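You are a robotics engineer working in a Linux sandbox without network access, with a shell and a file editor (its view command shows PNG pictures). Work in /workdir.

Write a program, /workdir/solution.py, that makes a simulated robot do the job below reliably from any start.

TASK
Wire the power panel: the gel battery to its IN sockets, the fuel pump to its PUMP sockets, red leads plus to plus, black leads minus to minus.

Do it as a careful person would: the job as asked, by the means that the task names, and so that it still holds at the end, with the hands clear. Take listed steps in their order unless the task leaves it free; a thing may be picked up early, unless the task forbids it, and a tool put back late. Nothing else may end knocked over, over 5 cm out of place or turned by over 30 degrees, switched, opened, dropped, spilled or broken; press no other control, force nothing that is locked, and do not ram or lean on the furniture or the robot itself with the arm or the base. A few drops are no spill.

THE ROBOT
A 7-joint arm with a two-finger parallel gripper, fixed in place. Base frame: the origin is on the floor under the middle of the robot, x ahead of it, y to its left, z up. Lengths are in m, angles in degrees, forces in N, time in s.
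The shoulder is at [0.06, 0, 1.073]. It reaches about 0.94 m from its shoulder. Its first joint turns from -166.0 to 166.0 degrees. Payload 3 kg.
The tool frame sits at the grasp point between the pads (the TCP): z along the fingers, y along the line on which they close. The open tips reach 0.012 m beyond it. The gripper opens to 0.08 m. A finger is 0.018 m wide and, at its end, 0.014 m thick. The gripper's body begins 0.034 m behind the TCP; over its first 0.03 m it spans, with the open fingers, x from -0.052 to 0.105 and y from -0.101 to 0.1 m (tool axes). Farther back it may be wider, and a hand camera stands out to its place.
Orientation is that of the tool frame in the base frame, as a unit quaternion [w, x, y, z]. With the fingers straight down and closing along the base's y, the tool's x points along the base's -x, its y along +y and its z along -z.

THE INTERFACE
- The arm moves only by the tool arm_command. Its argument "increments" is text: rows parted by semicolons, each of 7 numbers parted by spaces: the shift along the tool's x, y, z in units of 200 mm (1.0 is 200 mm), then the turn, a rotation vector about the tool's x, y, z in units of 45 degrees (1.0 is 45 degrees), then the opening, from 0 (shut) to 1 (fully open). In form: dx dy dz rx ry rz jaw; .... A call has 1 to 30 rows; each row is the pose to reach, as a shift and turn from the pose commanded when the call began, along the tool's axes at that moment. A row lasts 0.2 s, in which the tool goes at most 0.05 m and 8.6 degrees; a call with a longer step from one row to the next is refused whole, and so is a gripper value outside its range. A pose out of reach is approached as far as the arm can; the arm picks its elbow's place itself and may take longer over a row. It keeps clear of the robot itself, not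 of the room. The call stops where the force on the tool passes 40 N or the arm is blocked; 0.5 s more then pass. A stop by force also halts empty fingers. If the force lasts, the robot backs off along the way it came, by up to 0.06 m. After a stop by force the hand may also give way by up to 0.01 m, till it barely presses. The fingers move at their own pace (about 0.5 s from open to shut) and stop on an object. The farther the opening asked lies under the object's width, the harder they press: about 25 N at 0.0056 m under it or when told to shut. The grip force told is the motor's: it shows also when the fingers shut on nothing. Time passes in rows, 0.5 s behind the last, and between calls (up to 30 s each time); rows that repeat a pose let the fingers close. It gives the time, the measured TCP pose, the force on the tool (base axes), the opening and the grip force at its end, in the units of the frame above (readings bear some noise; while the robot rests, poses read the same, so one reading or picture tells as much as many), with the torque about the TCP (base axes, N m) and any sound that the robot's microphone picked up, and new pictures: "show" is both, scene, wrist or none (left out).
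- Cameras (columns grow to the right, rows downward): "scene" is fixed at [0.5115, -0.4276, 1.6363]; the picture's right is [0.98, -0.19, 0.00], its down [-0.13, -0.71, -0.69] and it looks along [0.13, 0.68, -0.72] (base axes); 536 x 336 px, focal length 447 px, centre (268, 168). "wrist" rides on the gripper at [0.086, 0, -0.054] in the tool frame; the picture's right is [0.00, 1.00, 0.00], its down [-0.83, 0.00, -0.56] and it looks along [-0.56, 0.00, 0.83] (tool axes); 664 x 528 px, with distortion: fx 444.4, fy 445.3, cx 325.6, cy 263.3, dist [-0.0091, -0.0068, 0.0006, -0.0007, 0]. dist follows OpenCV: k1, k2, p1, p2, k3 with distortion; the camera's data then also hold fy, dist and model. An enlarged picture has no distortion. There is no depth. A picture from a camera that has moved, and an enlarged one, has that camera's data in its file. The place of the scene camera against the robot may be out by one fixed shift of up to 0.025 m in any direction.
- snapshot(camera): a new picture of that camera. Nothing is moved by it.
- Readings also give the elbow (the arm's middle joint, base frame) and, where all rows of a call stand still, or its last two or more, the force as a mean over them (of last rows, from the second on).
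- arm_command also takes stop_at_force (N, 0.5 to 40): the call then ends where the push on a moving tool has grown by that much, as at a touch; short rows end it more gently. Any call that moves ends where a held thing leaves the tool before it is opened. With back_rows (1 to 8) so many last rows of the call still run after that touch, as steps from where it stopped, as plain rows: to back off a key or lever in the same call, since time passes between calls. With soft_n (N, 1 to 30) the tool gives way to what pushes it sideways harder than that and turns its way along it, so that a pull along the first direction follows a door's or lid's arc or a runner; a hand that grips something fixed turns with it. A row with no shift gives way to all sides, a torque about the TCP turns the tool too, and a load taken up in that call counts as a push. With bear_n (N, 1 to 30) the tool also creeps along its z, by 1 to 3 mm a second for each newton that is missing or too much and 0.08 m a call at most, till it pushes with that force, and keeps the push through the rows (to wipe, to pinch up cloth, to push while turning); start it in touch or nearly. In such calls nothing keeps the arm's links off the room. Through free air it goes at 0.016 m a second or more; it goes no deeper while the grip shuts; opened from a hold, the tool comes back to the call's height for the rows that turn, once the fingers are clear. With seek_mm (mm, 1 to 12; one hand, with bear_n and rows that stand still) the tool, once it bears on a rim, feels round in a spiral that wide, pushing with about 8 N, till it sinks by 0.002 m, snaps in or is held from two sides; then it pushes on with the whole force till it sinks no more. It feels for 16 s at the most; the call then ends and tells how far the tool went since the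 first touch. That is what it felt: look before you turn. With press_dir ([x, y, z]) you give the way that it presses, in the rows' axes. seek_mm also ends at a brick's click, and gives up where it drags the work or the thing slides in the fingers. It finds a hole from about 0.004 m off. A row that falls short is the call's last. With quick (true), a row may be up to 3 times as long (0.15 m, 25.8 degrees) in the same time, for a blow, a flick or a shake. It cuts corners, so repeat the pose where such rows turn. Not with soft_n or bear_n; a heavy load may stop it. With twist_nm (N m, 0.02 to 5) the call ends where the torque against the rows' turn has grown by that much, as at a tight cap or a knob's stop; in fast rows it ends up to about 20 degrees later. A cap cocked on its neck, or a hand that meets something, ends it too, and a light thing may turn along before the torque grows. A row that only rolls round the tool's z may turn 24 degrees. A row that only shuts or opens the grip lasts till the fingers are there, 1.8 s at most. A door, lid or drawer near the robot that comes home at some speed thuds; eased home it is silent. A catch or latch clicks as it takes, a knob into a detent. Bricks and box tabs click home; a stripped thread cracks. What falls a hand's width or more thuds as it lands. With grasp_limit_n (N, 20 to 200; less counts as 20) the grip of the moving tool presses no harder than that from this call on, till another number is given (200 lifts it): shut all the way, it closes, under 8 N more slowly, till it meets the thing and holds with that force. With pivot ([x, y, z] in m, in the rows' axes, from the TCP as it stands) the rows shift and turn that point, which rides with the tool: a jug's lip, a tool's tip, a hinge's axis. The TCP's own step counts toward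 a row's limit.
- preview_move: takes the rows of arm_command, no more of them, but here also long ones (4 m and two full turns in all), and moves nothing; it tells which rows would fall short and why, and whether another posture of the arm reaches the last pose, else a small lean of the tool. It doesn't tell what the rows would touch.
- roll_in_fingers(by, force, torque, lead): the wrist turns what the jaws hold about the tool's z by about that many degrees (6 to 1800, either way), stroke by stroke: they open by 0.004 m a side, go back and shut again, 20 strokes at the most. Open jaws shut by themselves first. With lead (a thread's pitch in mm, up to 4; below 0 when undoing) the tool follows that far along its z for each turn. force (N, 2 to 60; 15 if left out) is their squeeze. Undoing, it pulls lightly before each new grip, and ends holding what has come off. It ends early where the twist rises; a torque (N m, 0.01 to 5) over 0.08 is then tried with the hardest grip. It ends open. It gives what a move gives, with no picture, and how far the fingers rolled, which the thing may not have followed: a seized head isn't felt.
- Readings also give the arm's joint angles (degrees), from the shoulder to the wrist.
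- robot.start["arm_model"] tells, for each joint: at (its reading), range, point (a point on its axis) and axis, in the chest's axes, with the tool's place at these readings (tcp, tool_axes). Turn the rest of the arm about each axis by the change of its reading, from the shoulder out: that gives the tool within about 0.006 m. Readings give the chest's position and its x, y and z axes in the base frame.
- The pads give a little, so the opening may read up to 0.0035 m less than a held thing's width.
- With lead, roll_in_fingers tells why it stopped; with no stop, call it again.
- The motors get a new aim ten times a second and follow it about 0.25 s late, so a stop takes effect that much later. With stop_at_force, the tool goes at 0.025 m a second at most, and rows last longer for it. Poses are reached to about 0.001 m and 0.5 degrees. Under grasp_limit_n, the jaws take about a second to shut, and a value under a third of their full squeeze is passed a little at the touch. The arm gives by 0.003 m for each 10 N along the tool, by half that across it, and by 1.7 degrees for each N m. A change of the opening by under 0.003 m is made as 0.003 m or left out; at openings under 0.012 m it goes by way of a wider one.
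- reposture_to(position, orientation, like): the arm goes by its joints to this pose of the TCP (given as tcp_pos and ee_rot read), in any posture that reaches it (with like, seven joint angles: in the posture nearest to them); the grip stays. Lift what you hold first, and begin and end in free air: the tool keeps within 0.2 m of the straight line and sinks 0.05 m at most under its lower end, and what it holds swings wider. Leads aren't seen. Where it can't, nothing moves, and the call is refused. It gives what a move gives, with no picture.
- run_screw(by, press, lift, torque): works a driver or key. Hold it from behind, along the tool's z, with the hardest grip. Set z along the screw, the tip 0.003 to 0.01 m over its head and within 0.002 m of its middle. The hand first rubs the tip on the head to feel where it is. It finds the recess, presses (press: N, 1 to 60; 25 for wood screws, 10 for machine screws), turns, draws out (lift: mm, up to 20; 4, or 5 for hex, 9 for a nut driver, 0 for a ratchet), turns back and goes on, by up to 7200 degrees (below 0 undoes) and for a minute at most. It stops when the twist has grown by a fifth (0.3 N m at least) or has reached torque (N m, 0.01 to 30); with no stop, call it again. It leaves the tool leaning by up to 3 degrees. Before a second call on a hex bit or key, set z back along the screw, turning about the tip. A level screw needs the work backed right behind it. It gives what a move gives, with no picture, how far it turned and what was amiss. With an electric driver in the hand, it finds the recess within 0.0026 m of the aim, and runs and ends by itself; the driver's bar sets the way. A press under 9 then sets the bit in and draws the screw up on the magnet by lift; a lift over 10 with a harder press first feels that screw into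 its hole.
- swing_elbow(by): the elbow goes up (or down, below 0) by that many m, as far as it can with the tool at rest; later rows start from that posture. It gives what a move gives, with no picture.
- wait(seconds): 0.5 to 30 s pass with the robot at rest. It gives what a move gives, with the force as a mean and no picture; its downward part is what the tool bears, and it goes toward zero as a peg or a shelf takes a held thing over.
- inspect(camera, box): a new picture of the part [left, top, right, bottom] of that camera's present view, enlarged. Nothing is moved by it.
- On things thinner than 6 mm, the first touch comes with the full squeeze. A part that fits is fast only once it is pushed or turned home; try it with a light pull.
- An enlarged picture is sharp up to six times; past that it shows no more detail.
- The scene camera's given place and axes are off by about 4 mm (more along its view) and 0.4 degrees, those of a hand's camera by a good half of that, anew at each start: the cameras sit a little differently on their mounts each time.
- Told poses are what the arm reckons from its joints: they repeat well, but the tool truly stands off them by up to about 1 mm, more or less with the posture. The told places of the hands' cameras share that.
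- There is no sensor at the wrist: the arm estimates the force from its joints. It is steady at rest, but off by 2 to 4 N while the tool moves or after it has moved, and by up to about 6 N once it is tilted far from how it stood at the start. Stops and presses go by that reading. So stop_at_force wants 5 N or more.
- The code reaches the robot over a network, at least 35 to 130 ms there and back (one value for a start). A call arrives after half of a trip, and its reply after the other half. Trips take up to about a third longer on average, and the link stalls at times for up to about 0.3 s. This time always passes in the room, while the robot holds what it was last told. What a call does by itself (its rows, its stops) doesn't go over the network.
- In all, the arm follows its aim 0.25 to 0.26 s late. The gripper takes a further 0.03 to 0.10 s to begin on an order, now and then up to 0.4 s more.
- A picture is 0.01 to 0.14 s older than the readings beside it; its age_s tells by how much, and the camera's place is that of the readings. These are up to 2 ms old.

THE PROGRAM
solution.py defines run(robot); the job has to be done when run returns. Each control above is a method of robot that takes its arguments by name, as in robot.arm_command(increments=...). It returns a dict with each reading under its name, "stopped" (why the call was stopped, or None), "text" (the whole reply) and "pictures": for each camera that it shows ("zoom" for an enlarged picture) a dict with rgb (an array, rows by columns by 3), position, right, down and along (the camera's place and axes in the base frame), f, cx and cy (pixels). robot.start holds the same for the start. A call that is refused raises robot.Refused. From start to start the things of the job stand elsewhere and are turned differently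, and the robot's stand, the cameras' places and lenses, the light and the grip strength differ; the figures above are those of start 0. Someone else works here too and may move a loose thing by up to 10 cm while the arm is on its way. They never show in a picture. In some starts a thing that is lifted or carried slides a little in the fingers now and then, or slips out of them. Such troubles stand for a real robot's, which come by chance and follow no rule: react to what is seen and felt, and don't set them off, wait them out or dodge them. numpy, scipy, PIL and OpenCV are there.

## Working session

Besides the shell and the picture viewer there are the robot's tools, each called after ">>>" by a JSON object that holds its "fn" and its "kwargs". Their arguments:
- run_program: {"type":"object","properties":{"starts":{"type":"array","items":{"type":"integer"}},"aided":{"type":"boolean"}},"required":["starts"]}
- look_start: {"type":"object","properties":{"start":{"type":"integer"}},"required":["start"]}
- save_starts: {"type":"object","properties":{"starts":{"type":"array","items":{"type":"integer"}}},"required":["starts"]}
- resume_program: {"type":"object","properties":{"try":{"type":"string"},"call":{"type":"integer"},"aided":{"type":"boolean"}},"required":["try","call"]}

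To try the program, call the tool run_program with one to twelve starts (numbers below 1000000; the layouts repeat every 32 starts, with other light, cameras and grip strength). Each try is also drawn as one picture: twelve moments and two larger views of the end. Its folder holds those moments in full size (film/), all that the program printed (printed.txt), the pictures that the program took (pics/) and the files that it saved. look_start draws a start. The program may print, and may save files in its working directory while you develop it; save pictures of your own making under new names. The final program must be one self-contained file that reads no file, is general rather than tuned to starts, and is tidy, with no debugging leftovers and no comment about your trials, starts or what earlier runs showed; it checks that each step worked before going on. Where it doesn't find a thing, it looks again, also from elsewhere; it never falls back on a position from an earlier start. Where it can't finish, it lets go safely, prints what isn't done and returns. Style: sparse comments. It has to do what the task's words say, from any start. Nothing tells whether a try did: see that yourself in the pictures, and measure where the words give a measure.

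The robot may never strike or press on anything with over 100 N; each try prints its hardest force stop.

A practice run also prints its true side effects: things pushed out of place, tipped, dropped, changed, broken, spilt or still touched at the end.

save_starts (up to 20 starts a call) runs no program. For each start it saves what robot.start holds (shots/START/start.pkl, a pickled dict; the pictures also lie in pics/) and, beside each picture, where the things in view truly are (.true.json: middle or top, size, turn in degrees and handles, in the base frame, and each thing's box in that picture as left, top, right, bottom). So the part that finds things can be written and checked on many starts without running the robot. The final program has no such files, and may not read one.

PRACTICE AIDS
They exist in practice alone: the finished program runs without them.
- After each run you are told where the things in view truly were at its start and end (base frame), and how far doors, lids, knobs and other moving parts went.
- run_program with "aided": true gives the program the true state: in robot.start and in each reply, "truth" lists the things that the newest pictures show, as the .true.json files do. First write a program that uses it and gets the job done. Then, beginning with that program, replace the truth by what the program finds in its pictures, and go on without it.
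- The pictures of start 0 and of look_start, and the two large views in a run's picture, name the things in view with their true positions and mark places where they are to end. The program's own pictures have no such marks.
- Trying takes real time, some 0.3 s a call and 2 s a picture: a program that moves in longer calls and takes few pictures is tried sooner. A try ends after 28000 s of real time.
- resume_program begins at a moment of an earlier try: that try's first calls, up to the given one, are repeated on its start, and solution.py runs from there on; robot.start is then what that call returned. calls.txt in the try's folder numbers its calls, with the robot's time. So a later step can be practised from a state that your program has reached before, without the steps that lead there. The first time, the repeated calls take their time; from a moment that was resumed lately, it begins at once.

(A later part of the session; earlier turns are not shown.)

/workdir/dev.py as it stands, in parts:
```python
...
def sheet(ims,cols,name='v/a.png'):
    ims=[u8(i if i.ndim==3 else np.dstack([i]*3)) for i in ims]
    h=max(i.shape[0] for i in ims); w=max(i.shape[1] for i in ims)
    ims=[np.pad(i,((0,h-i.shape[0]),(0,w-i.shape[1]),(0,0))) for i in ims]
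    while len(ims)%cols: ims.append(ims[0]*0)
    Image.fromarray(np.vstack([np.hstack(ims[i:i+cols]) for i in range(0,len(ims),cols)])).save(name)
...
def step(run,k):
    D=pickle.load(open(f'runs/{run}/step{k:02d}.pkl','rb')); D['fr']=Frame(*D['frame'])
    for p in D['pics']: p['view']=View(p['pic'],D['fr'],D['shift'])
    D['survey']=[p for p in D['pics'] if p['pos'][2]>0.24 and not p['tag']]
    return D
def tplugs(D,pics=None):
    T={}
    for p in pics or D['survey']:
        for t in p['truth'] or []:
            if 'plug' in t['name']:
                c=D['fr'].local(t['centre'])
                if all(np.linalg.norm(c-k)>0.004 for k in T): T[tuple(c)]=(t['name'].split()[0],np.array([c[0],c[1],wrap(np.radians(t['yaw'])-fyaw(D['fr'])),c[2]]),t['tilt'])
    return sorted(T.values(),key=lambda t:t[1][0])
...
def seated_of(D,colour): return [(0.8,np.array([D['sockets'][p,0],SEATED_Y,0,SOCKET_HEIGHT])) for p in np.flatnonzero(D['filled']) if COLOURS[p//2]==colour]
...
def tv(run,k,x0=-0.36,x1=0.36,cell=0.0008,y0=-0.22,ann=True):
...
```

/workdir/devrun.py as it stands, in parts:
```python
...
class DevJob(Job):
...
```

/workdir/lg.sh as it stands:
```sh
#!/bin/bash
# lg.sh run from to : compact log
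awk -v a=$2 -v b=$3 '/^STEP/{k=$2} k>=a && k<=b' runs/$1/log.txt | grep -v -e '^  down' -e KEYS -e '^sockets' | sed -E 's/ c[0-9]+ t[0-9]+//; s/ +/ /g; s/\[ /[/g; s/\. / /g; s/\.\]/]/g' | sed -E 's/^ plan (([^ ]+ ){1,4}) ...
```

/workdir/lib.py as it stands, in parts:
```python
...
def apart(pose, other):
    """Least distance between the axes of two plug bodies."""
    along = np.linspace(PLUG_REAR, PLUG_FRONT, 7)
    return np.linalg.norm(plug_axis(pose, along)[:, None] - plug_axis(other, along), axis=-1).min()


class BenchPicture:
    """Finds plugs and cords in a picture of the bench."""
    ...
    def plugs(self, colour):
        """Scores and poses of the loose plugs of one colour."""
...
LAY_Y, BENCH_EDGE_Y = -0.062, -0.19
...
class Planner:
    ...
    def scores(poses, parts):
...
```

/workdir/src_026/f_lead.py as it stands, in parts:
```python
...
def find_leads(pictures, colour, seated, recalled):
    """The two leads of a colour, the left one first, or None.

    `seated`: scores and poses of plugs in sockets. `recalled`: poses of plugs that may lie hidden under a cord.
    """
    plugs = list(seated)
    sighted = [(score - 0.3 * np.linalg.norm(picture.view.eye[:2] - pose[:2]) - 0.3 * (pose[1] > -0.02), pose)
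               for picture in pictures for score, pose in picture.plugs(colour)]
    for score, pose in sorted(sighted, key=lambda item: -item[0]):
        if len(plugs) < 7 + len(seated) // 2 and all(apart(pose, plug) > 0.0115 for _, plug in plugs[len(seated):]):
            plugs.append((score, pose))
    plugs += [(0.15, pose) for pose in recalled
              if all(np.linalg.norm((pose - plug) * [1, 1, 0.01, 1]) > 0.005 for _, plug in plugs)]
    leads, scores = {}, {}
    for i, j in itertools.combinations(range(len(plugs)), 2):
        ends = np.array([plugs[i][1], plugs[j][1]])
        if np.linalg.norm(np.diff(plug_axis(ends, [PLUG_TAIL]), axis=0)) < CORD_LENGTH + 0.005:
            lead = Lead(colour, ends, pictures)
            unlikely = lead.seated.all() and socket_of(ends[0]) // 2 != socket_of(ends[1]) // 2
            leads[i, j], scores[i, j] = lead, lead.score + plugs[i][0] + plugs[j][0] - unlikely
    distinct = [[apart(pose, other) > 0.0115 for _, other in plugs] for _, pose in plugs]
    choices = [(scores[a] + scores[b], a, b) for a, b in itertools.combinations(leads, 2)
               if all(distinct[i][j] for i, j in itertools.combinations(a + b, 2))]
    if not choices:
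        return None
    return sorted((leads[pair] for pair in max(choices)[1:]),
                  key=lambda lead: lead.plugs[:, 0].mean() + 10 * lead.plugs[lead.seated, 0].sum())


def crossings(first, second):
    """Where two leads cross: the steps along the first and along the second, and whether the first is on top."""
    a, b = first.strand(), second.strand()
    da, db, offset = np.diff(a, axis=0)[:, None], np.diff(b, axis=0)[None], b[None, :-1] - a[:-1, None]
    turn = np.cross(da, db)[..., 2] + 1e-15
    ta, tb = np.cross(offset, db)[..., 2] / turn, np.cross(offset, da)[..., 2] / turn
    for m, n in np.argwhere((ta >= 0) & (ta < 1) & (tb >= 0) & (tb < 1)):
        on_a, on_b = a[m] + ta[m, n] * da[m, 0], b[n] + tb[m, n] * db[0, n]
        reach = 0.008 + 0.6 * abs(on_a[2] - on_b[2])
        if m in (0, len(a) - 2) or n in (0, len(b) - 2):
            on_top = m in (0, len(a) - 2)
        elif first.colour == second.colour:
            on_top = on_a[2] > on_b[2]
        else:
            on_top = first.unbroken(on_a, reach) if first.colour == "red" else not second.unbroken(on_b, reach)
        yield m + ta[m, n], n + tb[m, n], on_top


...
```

View /workdir/v/a.png

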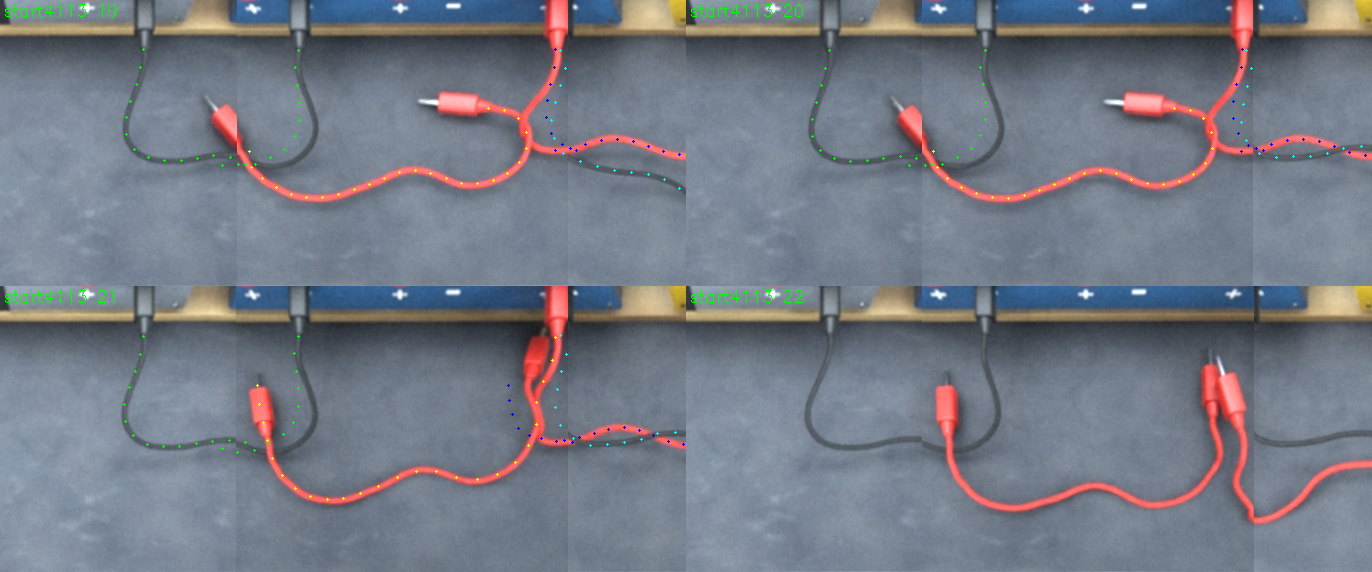

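```bash
cd /workdir && cat src/g_plan.py
```

```text
HAND_TILT = np.radians(21)
GRIP_BACK, FINGER, FINGER_DROP = 0.0145, 0.014, 0.0144
GRIP_HEIGHT, HIGH_GRIP_HEIGHT, CORD_GRIP_HEIGHT = 0.0165, 0.0195, 0.0152
LAY_Y, BENCH_EDGE_Y = -0.062, -0.19
MOVE_COST = 0.7
HAND_POINTS = np.vstack([
    grid([-0.03, -0.01, 0.01, 0.03], np.linspace(-0.103, 0.103, 21), [-0.034, -0.06, -0.09]),
    grid([-0.052], [-0.03, 0, 0.03], [-0.042, -0.078]),
    grid([0.065, 0.085, 0.105], np.linspace(-0.024, 0.024, 5), [-0.048, -0.09]),
    grid([-0.009, 0.009], [-0.027, -0.013, 0.013, 0.027], [0.012, -0.01]),
])


def hand_axes(yaw=0.0, tilt=HAND_TILT):
    """Tool axes in the fixture frame: fingers down and leant forward by `tilt`, camera behind them."""
    s, c = np.sin(tilt), np.cos(tilt)
    return turn_z(yaw) @ np.array([[0, -1, 0], [-c, 0, s], [-s, 0, -c]])


def hand_hits(grip):
    """Whether the hand at a grip (x, y, yaw, height, gap) would hit the boxes, and a plug in each socket."""
    x, y, z = (grip[[0, 1, 3]] + HAND_POINTS @ hand_axes(grip[2]).T).T
    boxes = (np.abs(x) < 0.308) & (y > -0.003) & (z < 0.112) | (np.abs(x) < 0.328) & (y > -0.011) & (z < 0.011)
    plugs = (np.abs(x - SOCKET_X[:, None]) < 0.012) & (y > -0.031) & (y < 0) & (np.abs(z - SOCKET_HEIGHT) < 0.008)
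    return boxes.any(), plugs.any(1)


def body_grips(plugs, skew=0.0, height=GRIP_HEIGHT):
    """Grips on the bodies of plugs, with the hand turned against them by `skew`."""
    x, y, _ = np.moveaxis(plug_axis(plugs, [-GRIP_BACK])[..., 0, :], -1, 0)
    gap = 2 * PLUG_HALF_WIDTH / np.cos(skew) + 0.018 * np.abs(np.tan(skew)) + 0.01
    return np.stack(np.broadcast_arrays(x, y, plugs[..., 2] + skew, height, gap), -1)


def grip_choices(lead, end):
    """Grips on a plug's body or on the cord behind it, their costs, and which are firm enough to plug it in."""
    skews, heights = grid(np.radians([0, -8, 8, -16, 16, -24, 24]), [GRIP_HEIGHT, HIGH_GRIP_HEIGHT]).T
    grips, costs = list(body_grips(lead.plugs[end], skews, heights)), list(2 * skews ** 2 + 0.3 * (heights > GRIP_HEIGHT))
    cord = resample(lead.cord[::1 - 2 * end], 33)[0]
    for k, skew in itertools.product((1, 2, 4, 6), (0, -0.5, 0.5)):
        dx, dy, _ = cord[k - 1] - cord[k + 1]
        grips.append([*cord[k, :2], np.arctan2(-dx, dy) + skew, CORD_GRIP_HEIGHT, 0.018 + 0.012 * abs(skew)])
        costs.append(2 + 0.2 * k + abs(skew) + 4 * (cord[k, 1] < BENCH_EDGE_Y) + 4 * (cord[k, 2] > 0.005))
    grips, costs = np.array(grips), np.array(costs)
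    backward = np.abs(wrap(grips[:, 2])) > np.radians(95)
    grips[:, 2] = wrap(grips[:, 2] + np.pi * backward)
    return grips, costs, (grips[:, 3] == GRIP_HEIGHT) & ~backward


def laying_grip(grip, plug, spot):
    """Where a grip has to go to bring its plug to a spot, or as near to that as the hand can."""
    if grip[3] > CORD_GRIP_HEIGHT and abs(wrap(grip[2] - plug[2])) < 0.5:
        return body_grips(spot, 0.0, grip[3])
    yaw = np.clip(grip[2] + wrap(spot[2] - plug[2]), -1.4, 1.4)
    grip = np.r_[spot[:2] + turn_z(yaw - grip[2])[:2, :2] @ (grip[:2] - plug[:2]), yaw, grip[3:]]
    while hand_hits(grip)[0] or hand_hits(grip)[1].any():
        grip[1] -= 0.005
    return grip


def spot_before(plug):
    return np.array([plug[0], LAY_Y, 0, PLUG_HALF_WIDTH])


def lead_points(ends, cords):
    """Points along whole leads, as (x, y, height, radius)."""
    bodies = plug_axis(ends, [0.018, 0.009, 0.001, -0.008, -0.017, -0.026])
    points = np.concatenate([bodies[:, 0], cords, bodies[:, 1, ::-1]], 1)
    radii = np.array([0.002, 0.002, 0.006, 0.006, 0.006, 0.004])
    radii = np.r_[radii, np.full(cords.shape[1], 0.002), radii[::-1]]
    return np.concatenate([points, radii[:, None] + 0 * points[..., :1]], -1)


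def offsets_from(poses, points):
    dx, dy, yaw = points[..., 0] - poses[..., :1], points[..., 1] - poses[..., 1:2], poses[..., 2:3]
    return dx * np.cos(yaw) + dy * np.sin(yaw), dy * np.cos(yaw) - dx * np.sin(yaw)


def snag_risk(grips, points, margin):
    """Cost of what lies or hangs where the fingers come down."""
    across, along = offsets_from(grips, points)
    height, radius = points[..., 2], points[..., 3]
    along = along + (height - GRIP_HEIGHT) * np.tan(HAND_TILT)
    depth = radius + np.minimum(grips[..., 4:] / 2 + FINGER - np.abs(across), 0.011 - np.abs(along))
    raised = ramp(height, 0.008, 0.016)
    weight = np.where(radius > 0.003, 12, 2.2 + 1.8 * raised) * ramp(height + radius + FINGER_DROP - grips[..., 3:4], -0.001, 0.004)
    return (weight * (0.25 * ramp(depth, -margin - 0.008 * raised, 0) ** 2 + 0.75 * ramp(depth, -0.002, 0.005))).max(-1)


def hook_risk(plugs, points):
    """Cost of raised cords above a plug's pin and body."""
    across, along = offsets_from(plugs, points)
    depth = np.minimum(0.008 - np.abs(across), 0.021 - np.abs(along))
    return (0.8 * ramp(points[..., 2], 0.008, 0.016) * ramp(depth, -0.012, -0.002)).max(-1)


def way_in(grip, plug, points):
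    """Where beside a grip to come down and go up, so that no raised cord gets between the fingers or onto the pin."""
    raised = np.vstack([points[points[:, 2] > 0.012], [9, 9, 0, 0]])
    shifts = grid(np.arange(-4, 5) * 0.012, np.arange(-4, 1) * 0.012, [0]) @ turn_z(grip[2]).T
    grips, plugs = grip + np.pad(shifts, ((0, 0), (0, 2))), plug[:3] + shifts
    costs = snag_risk(grips, raised, 0.004) + 3 * hook_risk(plugs, raised) + 15 * np.linalg.norm(shifts, axis=1)
    return shifts[np.argmin(costs + [50 * hand_hits(other)[0] for other in grips])]


def footprints(points, reach):
    """One row for each set of points: the cells of the bench that they cover, widened by `reach` cells."""
    cells = np.clip(np.round(points[..., :2] / 0.007).astype(int) + 100, 1, 198) @ [200, 1]
    cells = (cells[..., None] + grid(*[np.arange(-reach, reach + 1)] * 2) @ [200, 1]).reshape(len(points), -1)
    row_starts = np.arange(len(cells) + 1) * cells.shape[1]
    return sparse.csr_matrix((np.ones(cells.size), cells.ravel(), row_starts), (len(cells), 200 ** 2))


def all_twists(marks):
    return np.stack([twist(marks, i, j) for i, j in PAIRS], -1)


def best_of_kinds(costs, kinds, count):
    """The cheapest entries, thinned so that no kind crowds out the others."""
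    order = np.lexsort((costs, kinds))
    rank = np.arange(len(order)) - np.searchsorted(kinds[order], kinds[order])
    return order[np.argsort(costs[order] + 2 * np.log1p(rank))[:count]]


class Planner:
    """Beam search for an order of moves that lifts no lead from under another and leaves none hooked together.

    A move puts one plug in its socket or lays it down on one of a row of spots; it is taken out of its
    socket again only to unhook its lead. Each plug's places are numbered: where it is now, the spots, its
    socket. A state holds the eight places. `tried` lists for each plug the grips and goals that were
    tried on it where it lies now.
    """

    def __init__(self, leads, tangle, tried):
        spots = grid(np.arange(-0.38, 0.37, 0.02), [LAY_Y], [0], [PLUG_HALF_WIDTH])
        self.plugs = plugs = np.concatenate([lead.plugs for lead in leads])
        self.places = np.array([[plug, *spots, [x, SEATED_Y, 0, SOCKET_HEIGHT]] for plug, x in zip(plugs, SOCKET_X)])
        self.home = len(spots) + 1
        self.start = np.where(is_in(plugs), self.home, 0)[None]
        self.marks, self.layers = tangle.marks[None].astype(np.int16), tangle.layers[None].astype(np.int8)
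        self.points = lead_points(plugs.reshape(4, 2, 4), np.array([resample(lead.cord, 33)[0] for lead in leads]))
        self.fronts = plug_axis(self.places, [PLUG_FRONT])[..., 0, 0]
        self.grips, self.grip_costs, self.firm = map(np.array, zip(*(grip_choices(leads[p // 2], p % 2) for p in range(8))))
        hits = [[hand_hits(grip) for grip in grips] for grips in self.grips]
        self.grip_costs += [[50 * boxes for boxes, _ in row] for row in hits]
        self.blocked = 12.0 * np.array([[seated for _, seated in row] for row in hits])
        size = self.home + 1
        self.repeats = np.zeros((8, size))
        for p in range(8):
            for choice, goal in tried[p]:
                self.grip_costs[p, choice] += 0.5
                self.repeats[p] += 0.5 * (np.linalg.norm(self.places[p] - goal, axis=1) < 0.025)
        self.number = np.zeros((4, size, size), int)
        self.strain = np.full((4, 2, size, size), np.inf)
        self.spot_risk = np.zeros((4, size, size, 8, size), np.float32)
        self.grip_risk = np.zeros((4, size, size) + self.grip_costs.shape, np.float32)
        halves = [points[:, part] for points in map(self.tabulate, range(4), leads) for part in (np.s_[:24], np.s_[-24:])]
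        narrow, wide = ([footprints(half, reach) for half in halves] for reach in (0, 1))
        self.touch = {(p, q): (narrow[p] @ wide[q].T).toarray() > 0 for p, q in itertools.permutations(range(8), 2)}
        self.to_go = np.array([self.cost_alone(i) for i in range(4)])

    def tabulate(self, i, lead):
        """For each way in which a lead may lie: the cost of getting it so, how it hinders each plug, and its points."""
        a, b = grid(*[np.arange(self.home + 1)] * 2).T
        ends = np.stack([self.places[2 * i, a], self.places[2 * i + 1, b]], 1)
        span = np.diff(plug_axis(ends, [-0.015])[:, :, 0, :2], axis=1)[:, 0]
        gap, length = span[:, 0], np.linalg.norm(span, axis=1)
        now = (a == self.start[0, 2 * i]) & (b == self.start[0, 2 * i + 1])
        keep = (gap > 0.03) & (length < 0.225) | now
        a, b, ends, gap, length, now = (values[keep] for values in (a, b, ends, gap, length, now))
        self.number[i, a, b] = np.arange(len(a))
        for end, (own, other) in enumerate(((a, b), (b, a))):
            limit = np.where(other == self.home, 0.16, 0.148)
            self.strain[i, end, a, b] = (np.maximum(length - limit, 0) / 0.025) ** 2 + (np.maximum(0.08 - gap, 0) / 0.028) ** 2
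            # A loose plug turns outward as the cord is stretched, and inward as it is squeezed.
            swing = 7 * (gap - np.where(own == 0, gap[now], 0.115)) * (own != self.home)
            ends[:, end, 2] += (1 - 2 * end) * np.clip(swing, -0.5, 0.7)
        cords = cord_shapes(ends)
        cords[now] = resample(lead.cord, cords.shape[1])[0]
        points = lead_points(ends, cords)
        spots = self.places[0, 1:-1, None]
        on_spots = (snag_risk(body_grips(spots), points, 0.016) + hook_risk(spots, points)).T
        for p in range(8):
            others = points
            if p // 2 == i:
                own, others = ((a, points[:, 19:]), (b, points[:, :-19]))[p % 2]
                self.spot_risk[i, a, b, p, own] = snag_risk(body_grips(ends[:, p % 2]), others, 0.008) * (own != self.home)
            else:
                self.spot_risk[i, a, b, p, 1:-1] = on_spots
            self.grip_risk[i, a, b, p] = (snag_risk(self.grips[p, :, None], others, 0.006) + hook_risk(self.places[p, 0], others)).T
        return points

    def cost_alone(self, i):
        """Cost of plugging in one lead from each way in which it may lie, if there were no others."""
        a, b = np.indices(self.strain.shape[2:])
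        cost = np.full(a.shape, 99.0)
        for _ in range(12):
            cost[-1, -1] = 0
            for end, own in enumerate((a, b)):
                p = 2 * i + end
                grips, spot = self.grip_costs[p] + self.grip_risk[i, :, :, p], self.spot_risk[i, a, b, p, own]
                after = cost + self.strain[i, end]
                lay = np.where(own == 0, grips.min(-1), spot) + np.delete(after, [0, -1], end).min(end, keepdims=True)
                plug_in = np.where(own == 0, (grips + 99 * ~self.firm[p]).min(-1), spot) + after.take([-1], end)
                cost = np.minimum(cost, np.where(own == self.home, 99, MOVE_COST + np.minimum(lay, plug_in)))
        return cost

    def grip_table(self, states, p):
        """Cost of each grip on a plug that hasn't been moved yet."""
        return (self.grip_costs[p] + (states == self.home) @ self.blocked[p].T
                + sum(self.grip_risk[i, states[:, 2 * i], states[:, 2 * i + 1], p] for i in range(4)))

    def hindrance(self, states, p, firm=False):
        cost = sum(self.spot_risk[i, states[:, 2 * i], states[:, 2 * i + 1], p, states[:, p]] for i in range(4))
        unmoved = states[:, p] == 0
        cost[unmoved] = (self.grip_table(states[unmoved], p) + 99 * firm * ~self.firm[p]).min(1)
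        return cost

    def contact(self, states, p, j):
        """Whether the half of a lead that ends in plug p touches each half of lead j."""
        own, other = (self.number[i, states[:, 2 * i], states[:, 2 * i + 1]] for i in (p // 2, j))
        return np.stack([self.touch[p, q][own, other] for q in (2 * j, 2 * j + 1)], 1)

    def burden(self, states, layers, p):
        """Cost of lifting a plug while other leads lie on its own: its cord may scoop up their loose plugs."""
        cost = np.zeros(len(states))
        for j in set(range(4)) - {p // 2}:
            under, same_side = np.flatnonzero(layers[:, p // 2, j] < 0), p // 4 == j // 2
            scooping = np.where(states[under, 2 * j:2 * j + 2] == self.home, 1.5 if same_side else 8, 6)
            near, far = self.contact(states[under], p, j), self.contact(states[under], p ^ 1, j)
            cost[under] += np.maximum(near * scooping, far * (0.5 if same_side else 3)).max(1)
        return cost

    def moves(self, states, marks, layers, p):
        """Where one plug can go from each state: the parent's number, the new state, marks and layers, and the cost."""
        i, end = divmod(p, 2)
        strain = self.strain[i, 0].T[states[:, p + 1]] if end == 0 else self.strain[i, 1][states[:, p - 1]]
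        twists = {j: twist(marks, i, j) for j in range(4) if j != i}
        seated = states[:, p] == self.home
        side_done = (states[:, i // 2 * 4:][:, :4] == self.home).all(1)
        hooked = np.any([twists[j] > (i // 2 == j // 2) for j in twists], 0) & ~side_done
        allowed = np.isfinite(strain) & (hooked | ~seated)[:, None]
        allowed[:, 0] = allowed[seated, -1] = False
        parent, place = np.nonzero(allowed)
        plugged = place == self.home
        cost = (MOVE_COST + 4 * seated + self.burden(states, layers, p))[parent] + strain[parent, place]
        cost += np.where(plugged, self.hindrance(states, p, True)[parent], self.hindrance(states, p)[parent])
        fronts, after = self.fronts[np.arange(8), states][parent], self.fronts[p, place]
        new, marks, layers, way = states[parent], marks[parent], layers[parent], np.abs(after - fronts[:, p])
        cost += self.repeats[p, place] * (new[:, p] == 0)
        new[:, p] = place
        cost += way + 0.7 * self.hindrance(new, p)
        carry_over(marks, p, (fronts < fronts[:, p, None]) != (fronts < after[:, None]))
        for j in twists:
            before, left = twists[j][parent], twist(marks, i, j)
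            stays_under = (layers[:, i, j] < 0) & self.contact(states, p ^ 1, j).any(1)[parent]
            under = np.where(left == 1, marks[:, 2 * i, j] != marks[:, 2 * i + 1, j], stays_under)
            layers[:, i, j] = (1 - 2 * under) * (left < 2)
            layers[:, j, i] = -layers[:, i, j]
            # Hooked leads drag each other along, and a cord follows its plug over another one only if it goes well past it.
            cost += (before > 1) * (left >= before) * (2 + 15 * way)
            narrow = 1 - ramp(np.abs(after[:, None] - fronts[:, 2 * j:2 * j + 2]).min(1), 0.02, 0.07)
            cost += 2 * narrow * (left != before) * ((i // 2 != j // 2) | (before > 1))
            if i // 2 != j // 2:
                cost += 2 * plugged * (left > 0) + self.contact(new, p, j).any(1) * (0.5 + 3 * plugged)
        return parent, new, marks, layers, cost

    def estimate(self, states, twists):
        """Cost still to come, apart from hindrances; in a finished state, the cost of what is left tangled."""
        total = sum(self.to_go[i, states[:, 2 * i], states[:, 2 * i + 1]] for i in range(4))
        done = (states == self.home).reshape(-1, 4, 2).all(-1)
        for (i, j), turns in zip(PAIRS, twists.T):
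            if i // 2 == j // 2:
                total += 3 * np.maximum(turns - 1, 0)
            else:
                total += np.maximum(3 * turns, 7 * turns - 4) + 30 * turns * (done[:, i] & done[:, j])
        return total

    def outlook(self, states, layers):
        """A guess at what the hindrances to the loose plugs will cost."""
        return sum(0.8 * np.minimum(self.hindrance(states, p, True) + self.burden(states, layers, p), 4)
                   * (states[:, p] != self.home) for p in range(8))

    def plan(self, width=1500):
        """The cheapest moves found, each as a plug's number and its new pose."""
        states, marks, layers = self.start, self.marks, self.layers
        costs, routes = np.zeros(1), np.zeros((1, 0, 2), int)
        self.cost, best_route, nearest = np.inf, [], np.inf
        mix = np.random.default_rng(0).integers(1, 2 ** 40, 30)
        while len(states) and routes.shape[1] < 32:
            options = [self.moves(states, marks, layers, p) for p in range(8)]
            moved = np.concatenate([np.full(len(option[0]), p) for p, option in enumerate(options)])
            parent, states, marks, layers, extra = map(np.concatenate, zip(*options))
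            twists = all_twists(marks)
            costs, to_come = costs[parent] + extra + 0.5 * (twists > 1).any(1), self.estimate(states, twists)
            totals = costs + to_come
            kinds = np.c_[(states == self.home).reshape(-1, 4, 2).sum(-1), twists[:, 1:5], twists[:, [0, 5]] > 1] @ mix[:10]
            order = np.flatnonzero(totals < self.cost)
            order = order[best_of_kinds(totals[order], kinds[order], 8 * width)]
            keys = np.c_[states[order], twists[order], layers[order].reshape(-1, 16)] @ mix
            order = order[np.unique(keys, return_index=True)[1]]
            outlook = totals[order] + self.outlook(states[order], layers[order])
            order = order[best_of_kinds(outlook, kinds[order], width)]
            states, marks, layers, costs, to_come = (values[order] for values in (states, marks, layers, costs, to_come))
            step = np.c_[moved[order], states[np.arange(len(order)), moved[order]]]
            routes = np.concatenate([routes[parent[order]], step[:, None]], 1)
            finished = np.where((states == self.home).all(1), costs + to_come, np.inf)
            promise = to_come + 0.2 * costs
            if finished.min(initial=np.inf) < self.cost:
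                self.cost, best_route = finished.min(), routes[finished.argmin()]
            elif self.cost == np.inf and promise.min(initial=np.inf) < nearest:
                nearest, best_route = promise.min(), routes[promise.argmin()]
        return [(p, self.places[p, place]) for p, place in best_route]

    def best_grip(self, p, firm):
        return int(np.argmin(self.grip_table(self.start, p)[0] + 99 * firm * ~self.firm[p]))

    def spare_spot(self, p):
        """The best spot for a plug that has to be laid down."""
        _, states, marks, _, costs = self.moves(self.start, self.marks, self.layers, p)
        costs = np.where(states[:, p] < self.home, costs + self.estimate(states, all_twists(marks)), np.inf)
        return self.places[p, states[costs.argmin(), p]] if np.isfinite(costs).any() else spot_before(self.plugs[p])

    def anchoring_move(self, i):
        """The next move that plugs a lead in, whatever it drags along."""
        gaps = SOCKET_X[2 * i:2 * i + 2] - self.plugs[2 * i:2 * i + 2, 0][::-1]
        costs = {p: self.hindrance(self.start, p, True)[0] + (max(0.08 - gap, 0) / 0.04) ** 2
                 for p, gap in zip((2 * i, 2 * i + 1), gaps * [-1, 1]) if not is_in(self.plugs[p])}
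        p = min(costs, key=costs.get)
        return p, self.places[p, -1] if self.hindrance(self.start, p, True)[0] < 8 else self.spare_spot(p)

    def drawing_move(self, i, anchor):
        """The plug by which to draw a lead out of one that is plugged in, where to lay it, and how far to draw it first."""
        way = 1 if anchor < 2 else -1
        p, turning_x = 2 * i + (way > 0), SOCKET_X[2 * anchor + (way > 0)] + 0.39 * way
        costs = sum(self.spot_risk[j, self.start[0, 2 * j], self.start[0, 2 * j + 1], p, 1:-1] for j in range(4) if j != i)
        spot = 1 + np.argmin(costs + ((self.places[p, 1:-1, 0] - turning_x + 0.14 * way) / 0.06) ** 4)
        return p, self.places[p, spot], np.array([turning_x, -0.09, -0.6 * way, PLUG_HALF_WIDTH])
```

```bash
cd /workdir && cat src/e_plug.py
```

```text
# A plug's pose is (x, y, yaw, height). Its own y runs from the cord to the pin's tip.
PLUG_HALF_WIDTH, PLUG_ROUNDING = 0.006, 0.0017
PLUG_REAR, PLUG_FRONT, PLUG_TIP, PLUG_TAIL = -0.021, 0.005, 0.021, -0.031
SEATED_Y = -0.006


def wrap(angle):
    return (angle + np.pi) % (2 * np.pi) - np.pi


def plug_points(poses, points):
    x, y, yaw, height = np.moveaxis(np.asarray(poses, float)[..., None], -2, 0)
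    across, along, up = np.moveaxis(np.asarray(points, float), -1, 0)
    cos, sin = np.cos(yaw), np.sin(yaw)
    return np.stack([x + cos * across - sin * along, y + sin * across + cos * along, height + up], -1)


def plug_axis(poses, along):
    return plug_points(poses, grid([0], along, [0]))


def poses_around(pose, step):
    steps = np.arange(-3, 4) * step
    return pose + grid(steps, steps, 50 * steps, [0])


def apart(pose, other):
    """Least distance between the axes of two plug bodies."""
    along = np.linspace(PLUG_REAR, PLUG_FRONT, 7)
    return np.linalg.norm(plug_axis(pose, along)[:, None] - plug_axis(other, along), axis=-1).min()


class BenchPicture:
    """Finds plugs and cords in a picture of the bench."""

    def __init__(self, view):
        self.view = view
        self.log = blur(np.log(view.rgb + 8), 0.6)
        r, g, b = np.moveaxis(blur(view.rgb, 0.7), -1, 0)
        red = (r - g - np.maximum(g - b, 0)) / (r + 25)
        shade = self.off_bench(self.log.mean(-1))
        tint = self.off_bench(blur(self.log[..., 2] - self.log[..., 1], 1.3))
        black = np.maximum(ramp(-shade, 0.08, 0.35), ramp(-tint, 0.01, 0.04) * (1 - ramp(shade, 0.35, 0.5)))
        self.maps = {"red": ramp(red * (r / 255 + 0.1), 0.06, 0.13), "black": black * (1 - ramp(red, 0.06, 0.13))}
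        self.red = blur(self.maps["red"], 1.3)
        self.dark = blur(self.log[..., 0], 0.9)
        self.found = {}

    @staticmethod
    def off_bench(image):
        return image - cv2.resize(ndimage.median_filter(blur(image, 2)[::8, ::8], 13), image.shape[::-1])

    def edge_score(self, poses, reach, pin):
        """How well all parts of a plug's outline show at each pose."""
        sight = plug_points(poses, [[0, -0.008, 0]])[:, 0] - self.view.eye
        across = np.cos(poses[:, 2]) * sight[:, 0] + np.sin(poses[:, 2]) * sight[:, 1]
        normal = np.stack([-sight[:, 2], 0 * across, across], -1)[:, None] / np.hypot(across, sight[:, 2])[:, None, None]
        corner = (PLUG_HALF_WIDTH - PLUG_ROUNDING) * np.sign(normal) + PLUG_ROUNDING * normal
        steps = np.linspace(0, 1, 5)[:, None]
        along = np.array([0.0, 1.0, 0.0])
        parts = []
        for side in (-1, 1):
            parts += [((-0.018 + 0.02 * steps) * along + side * corner, normal),
                      ((0.012 + 0.007 * steps) * along + side * 0.002 * normal, normal),
                      ((-0.0255 - 0.005 * steps) * along + side * (0.0038 - 0.001 * steps) * normal, normal)]
        for y in (PLUG_FRONT - 0.0005, PLUG_REAR + 0.0005):
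            parts.append(((steps - 0.5) * [0.008, 0, 0] + [0, y, 0.0055] + 0 * normal, along + 0 * normal))
        points = np.concatenate([p for p, _ in parts], 1)
        offsets = reach * np.concatenate([n + 0 * p for p, n in parts], 1)
        step = (self.view.sample(plug_points(poses, points + offsets), self.log)
                - self.view.sample(plug_points(poses, points - offsets), self.log))
        step = np.sqrt((step ** 2).mean(-1))
        strength = (step / (step + 0.2)).reshape(len(poses), len(parts), -1).mean(-1)
        return np.exp(np.average(np.log(strength + 0.02), 1, [2, pin, 1, 2, pin, 1, 2 * pin, 2]))

    def colour_score(self, poses, colour, pin):
        """How well the body and cone have the colour, and how much the pin shines."""
        def values(xs, ys, z, image):
            return self.view.sample(plug_points(poses, grid(xs, ys, [z])), image).reshape(len(poses), len(xs), -1)

        body = values([-0.0035, 0, 0.0035], [-0.017, -0.008, 0.001], 0.006, self.maps[colour]).mean((1, 2))
        cone = values([0], [-0.026, -0.029, -0.032], 0.001, self.maps[colour]).mean((1, 2))
        left, *middle, right = values([-0.004, -0.0008, 0, 0.0008, 0.004], np.linspace(0.01, 0.018, 4), 0.001,
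                                      self.log[..., 1].copy()).swapaxes(0, 1)
        shine = ramp(np.max(middle, 0) - np.maximum(left, right), 0.05, 0.35).mean(-1)
        filled = body ** 2 if colour == "red" else np.sqrt(np.minimum(2 * body, 1))
        return filled * np.sqrt(np.minimum(1.5 * cone, 1)) * (0.4 + 0.6 * shine if pin else 1)

    def fit(self, poses, colour, pin=True):
        """Score and pose of the best plug among or next to the poses; `pin` tells whether its pin should show."""
        scores = self.edge_score(poses, 0.0013, pin) * self.colour_score(poses, colour, pin)
        pose = poses[scores.argmax()]
        if scores.max() > 0.15:
            for step, reach in ((0.0006, 0.0008), (0.00025, 0.0006)):
                poses = poses_around(pose, step)
                pose = poses[self.edge_score(poses, reach, pin).argmax()]
        return float((self.edge_score(pose[None], 0.0011, pin) * self.colour_score(pose[None], colour, pin))[0]), pose

    def plug_in(self, x, colour):
        """Score and pose of a plug that sticks in the socket at x."""
        poses = grid(x + np.arange(-1, 2) * 0.001, SEATED_Y + np.arange(-14, 3) * 0.001, [-0.04, 0, 0.04], [SOCKET_HEIGHT])
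        score, pose = self.fit(poses, colour, False)
        top = plug_points(pose, grid([0], np.linspace(-0.018, 0.003, 22), [PLUG_HALF_WIDTH]))
        mottle = np.abs(np.diff(self.view.sample(top, self.log) @ [[1, 1], [0, 0], [0, -1]], axis=0)).sum()
        return score * self.view.sees(top).all() * (1 - ramp(mottle, 1.8, 2.4)), pose

    def cord_score(self, points, normal, colour):
        """How well a cord of the colour shows at the points, running across `normal`."""
        if colour == "red":
            return self.view.sample(points, self.red)
        beside = [np.maximum(*(self.view.sample(points + side * reach * normal, self.dark) for reach in (0.0038, 0.007)))
                  for side in (-1, 1)]
        depth = np.maximum(np.minimum(*beside) - self.view.sample(points, self.dark) - 0.02, 0)
        return np.minimum(1.3 * depth / (depth + 0.1), 1) * self.view.sees(points)

    def cord_map(self, colour):
        if colour == "red":
            return self.red
        return ramp(cv2.morphologyEx(self.dark, cv2.MORPH_BLACKHAT, np.ones((13, 13))), 0.05, 0.25)

    def blobs(self, colour):
        """Poses where a patch of the colour has about a plug body's shape."""
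        xs, ys = np.arange(-0.5, 0.5, 0.0015), np.arange(-0.26, 0.08, 0.0015)
        points = grid(xs, ys, [PLUG_HALF_WIDTH]).reshape(len(xs), len(ys), 3)
        free = (points[..., 1] < -0.008) | (np.abs(points[..., 0]) > 0.33)
        flat = (self.view.sample(points, self.maps[colour]) * self.view.sees(points) * free).astype(np.float32)
        dx, dy = np.mgrid[-15:16, -15:16] * 0.0015
        yaws, responses = np.radians(np.arange(0, 180, 15)), []
        for yaw in yaws:
            across, along = np.abs(dx * np.cos(yaw) + dy * np.sin(yaw)), np.abs(dy * np.cos(yaw) - dx * np.sin(yaw))
            inside, beside = (across < 0.0065) & (along < 0.014), (across > 0.011) & (across < 0.016) & (along < 0.014)
            responses.append(cv2.filter2D(flat, -1, inside / inside.sum() - 0.5 * beside / beside.sum()))
        best = np.max(responses, 0)
        i, j = np.nonzero((best == ndimage.maximum_filter(best, 11)) & (best > 0.35))
        order = np.argsort(-best[i, j])[:24]
        return np.c_[xs[i], ys[j], yaws[np.argmax(responses, 0)[i, j]]][order]

    def plugs(self, colour):
        """Scores and poses of the loose plugs of one colour."""
        if colour in self.found:
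            return self.found[colour]
        tries = grid(np.arange(-4, 5) * 0.0015, np.arange(-7, 8) * 0.002, np.radians([-18, -9, 0, 9, 18]))
        found = []
        for x, y, yaw in self.blobs(colour):
            poses = []
            for heading in (yaw, yaw + np.pi):
                body = [x, y] + tries[:, :2] @ turn_z(heading)[:2, :2].T
                yaws = wrap(heading + tries[:, 2])
                poses.append(np.c_[body + 0.008 * np.c_[-np.sin(yaws), np.cos(yaws)], yaws, np.full(len(yaws), PLUG_HALF_WIDTH)])
            found.append(self.fit(np.concatenate(poses), colour))
        kept = self.found[colour] = []
        for score, pose in sorted(found, key=lambda item: -item[0]):
            whole = self.view.sees(plug_axis(pose, [PLUG_TIP, PLUG_TAIL]), 4).all()
            corners = plug_points(pose, grid([-0.004, 0.004], [PLUG_REAR, PLUG_FRONT], [0]))
            on_board = np.any((corners[:, 1] > -0.008) & (np.abs(corners[:, 0]) < 0.32))
            if score > 0.2 and whole and not on_board and all(apart(pose, other) > 0.0115 for _, other in kept):
                kept.append((score, pose))
        return kept
```

```bash
cd /workdir && python3 - <<'E'
s=open('src/f_lead.py').read()
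old=s[s.index("    distinct = [[apart(pose, other) > 0.0115"):s.index("def crossings(")]
new='''    overlap = [[apart(pose, other) <= 0.0115 for _, other in plugs] for _, pose in plugs]
    choices = [(sum(overlap[i][j] for i, j in itertools.combinations(a + b, 2)), -scores[a] - scores[b], a, b)
               for a, b in itertools.combinations(leads, 2)]
    if not choices:
        return None
    heaped, _, *pairs = min(choices)
    for pair in pairs:
        leads[pair].score -= heaped
    return sorted(map(leads.get, pairs), key=lambda lead: lead.plugs[:, 0].mean() + 10 * lead.plugs[lead.seated, 0].sum())


'''
s=s.replace(old,new)
s=s.replace('''    `seated`: scores and poses of plugs in sockets. `recalled`: poses of plugs that may lie hidden under a cord.
''','''    `seated`: scores and poses of plugs in sockets. `recalled`: poses of plugs that may lie hidden under a cord.
    Two plugs are taken to lie on each other only if nothing else fits.
''')
open('src/f_lead.py','w').write(s)
E
./mk.sh; cat > t21.py <<'E'
from dev import *
r='028_start4113'
D=step(r,22); B=[BenchPicture(p['view']) for p in D['survey']]; print(len(B))
for t in tplugs(D): print(t)
for rec in ([],[np.array([.094,-.024,-.6,.006]),np.array([.094,LAY_Y,0,.006])]):
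  for n in (3,len(B)):
    L=find_leads(B[:n],'red',seated_of(D,'red'),rec)
    print(n,[(l.plugs,round(l.score,2)) for l in L] if L else None)
E
python3 t21.py; grep -n "" runs/028_start4113/calls.txt | sed -n 462,472p | cut -c1-150
```

```text
6
3 [(array([[-0.096, -0.08 , -3.039,  0.006],
       [ 0.091, -0.051, -0.082,  0.006]]), np.float64(-0.18)), (array([[ 0.091, -0.051, -0.082,  0.006],
       [ 0.23 , -0.006,  0.   ,  0.048]]), np.float64(-0.03))]
6 [(array([[-0.095, -0.081, -3.027,  0.006],
       [ 0.097, -0.052,  0.279,  0.006]]), np.float64(-0.28)), (array([[ 0.097, -0.052,  0.279,  0.006],
       [ 0.23 , -0.006,  0.   ,  0.048]]), np.float64(-0.04))]
3 [(array([[-0.096, -0.08 , -3.039,  0.006],
       [ 0.094, -0.062,  0.   ,  0.006]]), np.float64(0.86)), (array([[ 0.094, -0.024, -0.6  ,  0.006],
       [ 0.23 , -0.006,  0.   ,  0.048]]), np.float64(0.79))]
6 [(array([[-0.095, -0.081, -3.027,  0.006],
       [ 0.094, -0.024, -0.6  ,  0.006]]), np.float64(0.65)), (array([[ 0.097, -0.052,  0.279,  0.006],
       [ 0.23 , -0.006,  0.   ,  0.048]]), np.float64(0.96))]
462:462 844.6 s arm_command
463:463 847.1 s arm_command
464:464 848.9 s arm_command
465:465 850.2 s arm_command
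466:466 854.3 s arm_command
467:467 855.4 s arm_command
468:468 857.0 s arm_command
469:469 859.1 s arm_command
470:470 859.2 s snapshot
471:471 861.5 s arm_command
472:472 861.6 s snapshot
```

```bash
cd /workdir && cat > res.py <<'E'


_run2=run
_init=DevJob.__init__
def _i(self,robot):
    _init(self,robot); self.snapped[:]=[0,0,1,1,0,1,1,1]
DevJob.__init__=_i
def run(robot):
    st=dict(robot.start); st['pictures']={**robot.snapshot(camera='scene')['pictures'],**robot.snapshot(camera='wrist')['pictures']}; robot.start=st; _run2(robot)
E
cat lib.py devrun.py res.py > solution.py
```

```text
(no output)
```

>>> {"fn": "resume_program", "kwargs": {"try": "028_start4113", "call": 469}}

```text
start 4113: the program ran to its end; ended at 2539 s after 1081 calls; force stops 0; side effects: none; picture: runs/029_start4113/film.png
truly, at the start (base frame, m): red lead middle [0.404, 0.371, 0.822]; red plug middle [0.417, 0.469, 0.826], turned -46.0 degrees; red plug middle [0.503, 0.38, 0.826], turned -46.0 degrees; black lead middle [0.402, 0.309, 0.823]; black plug middle [0.437, 0.401, 0.826], turned -59.0 degrees; black plug middle [0.5, 0.294, 0.826], turned -60.0 degrees; red lead middle [0.548, 0.167, 0.822]; red plug middle [0.578, 0.261, 0.826], turned -57.0 degrees; red plug middle [0.646, 0.158, 0.826], turned -57.0 degrees; black lead middle [0.695, -0.001, 0.822]; black plug middle [0.674, 0.095, 0.826], turned -26.0 degrees; black plug middle [0.785, 0.04, 0.826], turned -26.0 degrees
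truly, at the end (base frame, m): red lead middle [0.436, 0.395, 0.86]; red plug middle [0.525, 0.415, 0.868], turned -45.0 degrees; black lead middle [0.46, 0.387, 0.843]; black plug middle [0.549, 0.391, 0.868], turned -45.0 degrees; red lead middle [0.631, 0.109, 0.825]; red plug middle [0.578, 0.084, 0.716], turned 28.0 degrees; red plug middle [0.755, 0.185, 0.868], turned -25.0 degrees; black lead middle [0.683, 0.153, 0.852]; black plug middle [0.684, 0.257, 0.868], turned -45.0 degrees; black plug middle [0.779, 0.161, 0.868], turned -45.0 degrees; shop rag middle [0.905, 0.315, 0.823], its own corners [[0.761, 0.311, 0.823], [0.904, 0.175, 0.823], [1.041, 0.318, 0.824], [0.899, 0.454, 0.823]], 100% lying open
truly, parts that move: bench scale tare button slides from 0 (shut) to 2 (open) mm: -0 at the start, -0 to -0 on the way, -0 at the end
the plugs couldn't be got in [1 1 1 1 0 1 1 1] moves 39 j3 55 0k 1k 2k 3k 4k 5k 6k 7k 8k 9k 10k 11k 12k 13k 14k 15k 16k 17k 19stop 21k 22k 23k
```

```bash
cd /workdir && ./lg.sh 029_start4113 0 40 | grep -e STEP -e knot -e STOP -e via| sed -E 's/ F \[.*\] o[0-9.]+//; s/ +/ /g' | cut -c1-170 | head -90; cat > t21.py <<'E'
from dev import *
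r='029_start4113'
sheet([tv(r,k,x0=-0.3,x1=0.42,cell=0.0014,y0=-0.22) for k in (0,1,2,3,4,5,6,7,8,9,10,11)],3)
E
python3 t21.py
```

```text
STEP 0 c32 -94,-80,-170 97,-52,16 (-0.28) | in-4 in-5 (0.81) | 97,-52,16 in-5 (-0.04) | in-5 in-5 (0.82) T120001 0/1 3/2
 knot [198.8 -79.1 320.1] [2, 0] 
STEP 1 c40 -95,-80,-180 86,-50,15 (0.79) | in-4 in-4 (0.80) | 160,-62,0 in-5 (0.70) | in-5 in-4 (0.80) T100000 0/1 3/2
 knot [-230.5 -110.3 258.9] [2, 0] 
STEP 2 c48 -95,-80,-180 91,-50,-6 (0.81) | in-4 in-5 (0.78) | 160,-62,0 in-5 (0.67) | in-5 in-5 (0.79) T100000 0/1 3/2
 knot [-228.6 -109.5 261.2] [2, 0] 
STEP 3 c62 -96,-80,-175 91,-50,-6 (0.82) | in-5 in-4 (0.78) | 105,-43,5 in-5 (0.99) | in-5 in-5 (0.80) T100001 0/1 3/2
 knot [-230.7 -110.1 259.1] [2, 0] 
STEP 4 c77 -95,-81,-175 100,-89,-167 (0.74) | in-4 in-5 (0.79) | 105,-43,5 in-5 (0.91) | in-5 in-5 (0.84) T100001 0/1 0/2 3/2
 knot [-230.6 -109.1 259.6] [2, 0] 
STEP 5 c108 -95,-79,-178 77,-43,1 (0.77) | in-4 in-5 (0.81) | 105,-43,5 in-5 (0.55) | in-5 in-5 (0.87) T100001 0/1 3/2
 knot [-200.1 -80.3 320.6] [2, 0] 
STEP 6 c135 -94,-81,-174 63,-54,40 (0.78) | in-4 in-5 (0.79) | 120,-62,0 in-5 (0.64) | in-5 in-4 (0.86) T100001 0/1 3/2
 knot [-199.9 -79.7 320.5] [2, 0] 
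STEP 7 c157 -94,-81,-173 62,-54,39 (0.78) | in-4 in-5 (0.81) | 120,-62,0 in-5 (0.64) | in-5 in-5 (0.86) T100001 0/1 3/2
 knot [-200.4 -80.9 319.2] [2, 0] 
STEP 8 c185 -93,-80,-171 64,-53,39 (0.76) | in-4 in-5 (0.80) | 120,-62,0 in-6 (0.64) | in-5 in-5 (0.87) T100001 0/1 3/2
 knot [-199.8 -80.2 320.6] [2, 0] 
STEP 9 c212 -94,-82,-176 62,-53,39 (0.78) | in-4 in-5 (0.79) | 120,-62,0 in-5 (0.64) | in-5 in-5 (0.87) T100001 0/1 3/2
 knot [-200.1 -79.4 320.2] [2, 0] 
STEP 10 c239 -94,-81,-175 63,-54,39 (0.78) | in-4 in-5 (0.79) | 120,-62,0 in-5 (0.64) | in-5 in-5 (0.87) T100001 0/1 3/2
 knot [-200.6 -80.7 318.3] [2, 0] 
STEP 11 c266 -93,-79,-170 63,-53,39 (0.76) | in-5 in-5 (0.80) | 120,-62,0 in-5 (0.64) | in-5 in-5 (0.87) T100001 0/1 3/2
 knot [-199.4 -80.6 320 ] [2, 0] 
STEP 12 c293 -94,-82,-175 64,-53,39 (0.77) | in-4 in-5 (0.78) | 120,-62,0 in-5 (0.63) | in-5 in-5 (0.87) T100001 0/1 3/2
 knot [-199.4 -79.9 320.6] [2, 0] 
STEP 13 c320 -94,-81,-175 62,-53,38 (0.77) | in-4 in-5 (0.80) | 120,-62,0 in-5 (0.64) | in-4 in-4 (0.87) T100001 0/1 3/2
 knot [-199.8 -80.6 320.4] [2, 0] 
STEP 14 c348 -94,-81,-175 63,-54,39 (0.78) | in-5 in-4 (0.79) | 120,-62,0 in-5 (0.62) | in-5 in-5 (0.87) T100001 0/1 3/2
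 knot [-200.1 -80.2 320 ] [2, 0] 
STEP 15 c375 -92,-81,-173 62,-53,39 (0.78) | in-4 in-5 (0.78) | 120,-62,0 in-5 (0.64) | in-5 in-4 (0.87) T100001 0/1 3/2
 knot [-200.3 -79.2 320.3] [3, 2] 
STEP 16 c404 -95,-81,-177 120,-62,0 (0.64) | in-4 in-5 (0.78) | 64,-53,39 227,-95,-8 (0.37) | in-5 268,-72,-13 (0.87) T110001 0/1 2/0 3/2
 knot [-200.1 -80.1 320.4] [3, 2] 
STEP 17 c439 -92,-80,-170 120,-62,0 (0.64) | in-4 in-5 (0.79) | 62,-53,39 226,-102,-6 (0.41) | in-5 in-5 (0.83) T110001 0/1 2/0 3/2
 knot [-200.3 -79.5 319.9] [3, 2] 
 via [-252.7 -101.6 86.1] 
STEP 18 c475 -161,-73,8 -71,-74,-117 (0.41) | in-4 in-4 (0.72) | 120,-62,0 226,-102,-6 (0.26) | in-5 in-4 (0.83) T200001 3/2
STEP 19 c502 -158,-85,30 -74,-73,-119 (0.41) | in-4 in-4 (0.70) | 120,-62,0 226,-102,-6 (0.26) | in-5 in-4 (0.84) T200001 3/2
 STOP 506 [-132.7 -101.8 28.4] [0.2 -0.4 2 ] o23.8 stopped in row 5: the force on the tool changed by as much as was asked; the commanded pose now lies on the ro
STEP 20 c528 -159,-81,33 -74,-73,-119 (0.86) | in-4 in-5 (0.76) | 120,-62,0 226,-102,-6 (0.26) | in-5 in-5 (0.81) T200001 3/2
STEP 21 c555 -74,-73,-119 -74,-95,17 (0.77) | in-4 in-5 (0.75) | -111,-87,12 -26,-154,107 (0.67) | in-5 in-5 (0.84) T020100 1/0 2/1
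 knot [339.9 -140.2 218.9] [0, 2] 
STEP 22 c590 -109,-87,7 in-5 (0.81) | in-4 in-5 (0.79) | -26,-154,107 226,-101,-6 (0.17) | in-5 in-5 (0.82) T200001 2/3
 knot [200.4 -80.9 320 ] [0, 2] 
STEP 23 c626 in-5 in-5 (0.89) | in-4 in-5 (0.79) | -26,-154,107 226,-102,-6 (0.17) | in-5 in-4 (0.84) T100001 0/1 2/3
 knot [200.2 -79.1 320.1] [0, 2] 
 via [286.4 -101.8 86.1] 
STEP 24 c659 in-5 in-5 (0.89) | in-4 in-4 (0.79) | 100,-62,0 107,-122,4 (0.18) | in-5 in-4 (0.86) T100000 0/1
STEP 25 c695 in-5 in-5 (0.89) | in-5 in-5 (0.79) | 107,-122,4 in-5 (0.59) | in-5 in-5 (0.83) T100001 0/1 2/3
STEP 26 c717 in-4 in-5 (0.89) | in-4 in-5 (0.80) | 107,-122,4 in-5 (0.59) | in-5 in-5 (0.83) T100001 0/1 2/3
STEP 27 c744 in-5 in-5 (0.89) | in-5 in-5 (0.79) | 107,-122,4 in-5 (0.59) | in-5 in-5 (0.83) T100001 0/1 2/3
STEP 28 c772 in-4 in-5 (0.89) | in-4 in-5 (0.78) | 107,-122,4 in-5 (0.60) | in-5 in-5 (0.83) T100001 0/1 2/3
STEP 29 c799 in-5 in-5 (0.90) | in-5 in-5 (0.79) | 107,-122,4 in-5 (0.59) | in-5 in-5 (0.82) T100001 0/1 2/3
STEP 30 c826 in-5 in-5 (0.89) | in-4 in-5 (0.80) | 107,-122,4 in-5 (0.59) | in-5 in-5 (0.83) T100001 0/1 2/3
STEP 31 c854 in-4 in-5 (0.89) | in-4 in-5 (0.80) | 107,-122,4 in-5 (0.60) | in-5 in-6 (0.84) T100001 0/1 2/3
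STEP 32 c881 in-5 in-5 (0.89) | in-4 in-4 (0.80) | 107,-122,4 in-5 (0.60) | in-5 in-4 (0.82) T100001 0/1 2/3
STEP 33 c908 in-4 in-5 (0.89) | in-4 in-5 (0.80) | 107,-122,4 in-5 (0.59) | in-5 in-5 (0.84) T100001 0/1 2/3
STEP 34 c936 in-5 in-5 (0.89) | in-4 in-5 (0.79) | 107,-122,4 in-5 (0.59) | in-5 in-4 (0.83) T100001 0/1 2/3
STEP 35 c963 in-5 in-4 (0.90) | in-5 in-4 (0.80) | 107,-122,4 in-5 (0.59) | in-5 in-5 (0.83) T100001 0/1 2/3
STEP 36 c990 in-5 in-5 (0.89) | in-5 in-5 (0.80) | 107,-122,4 in-5 (0.59) | in-5 in-6 (0.83) T100001 0/1 2/3
STEP 37 c1018 in-5 in-5 (0.89) | in-5 in-5 (0.78) | 107,-122,4 in-5 (0.59) | in-5 in-5 (0.83) T100001 0/1 2/3
STEP 38 c1045 in-4 in-5 (0.90) | in-4 in-5 (0.79) | 107,-122,4 in-5 (0.60) | in-5 in-5 (0.83) T100001 0/1 2/3
STEP 39 c1072 in-5 in-5 (0.89) | in-5 in-5 (0.80) | 107,-122,4 in-5 (0.60) | in-5 in-5 (0.83) T100001 0/1 2/3
```

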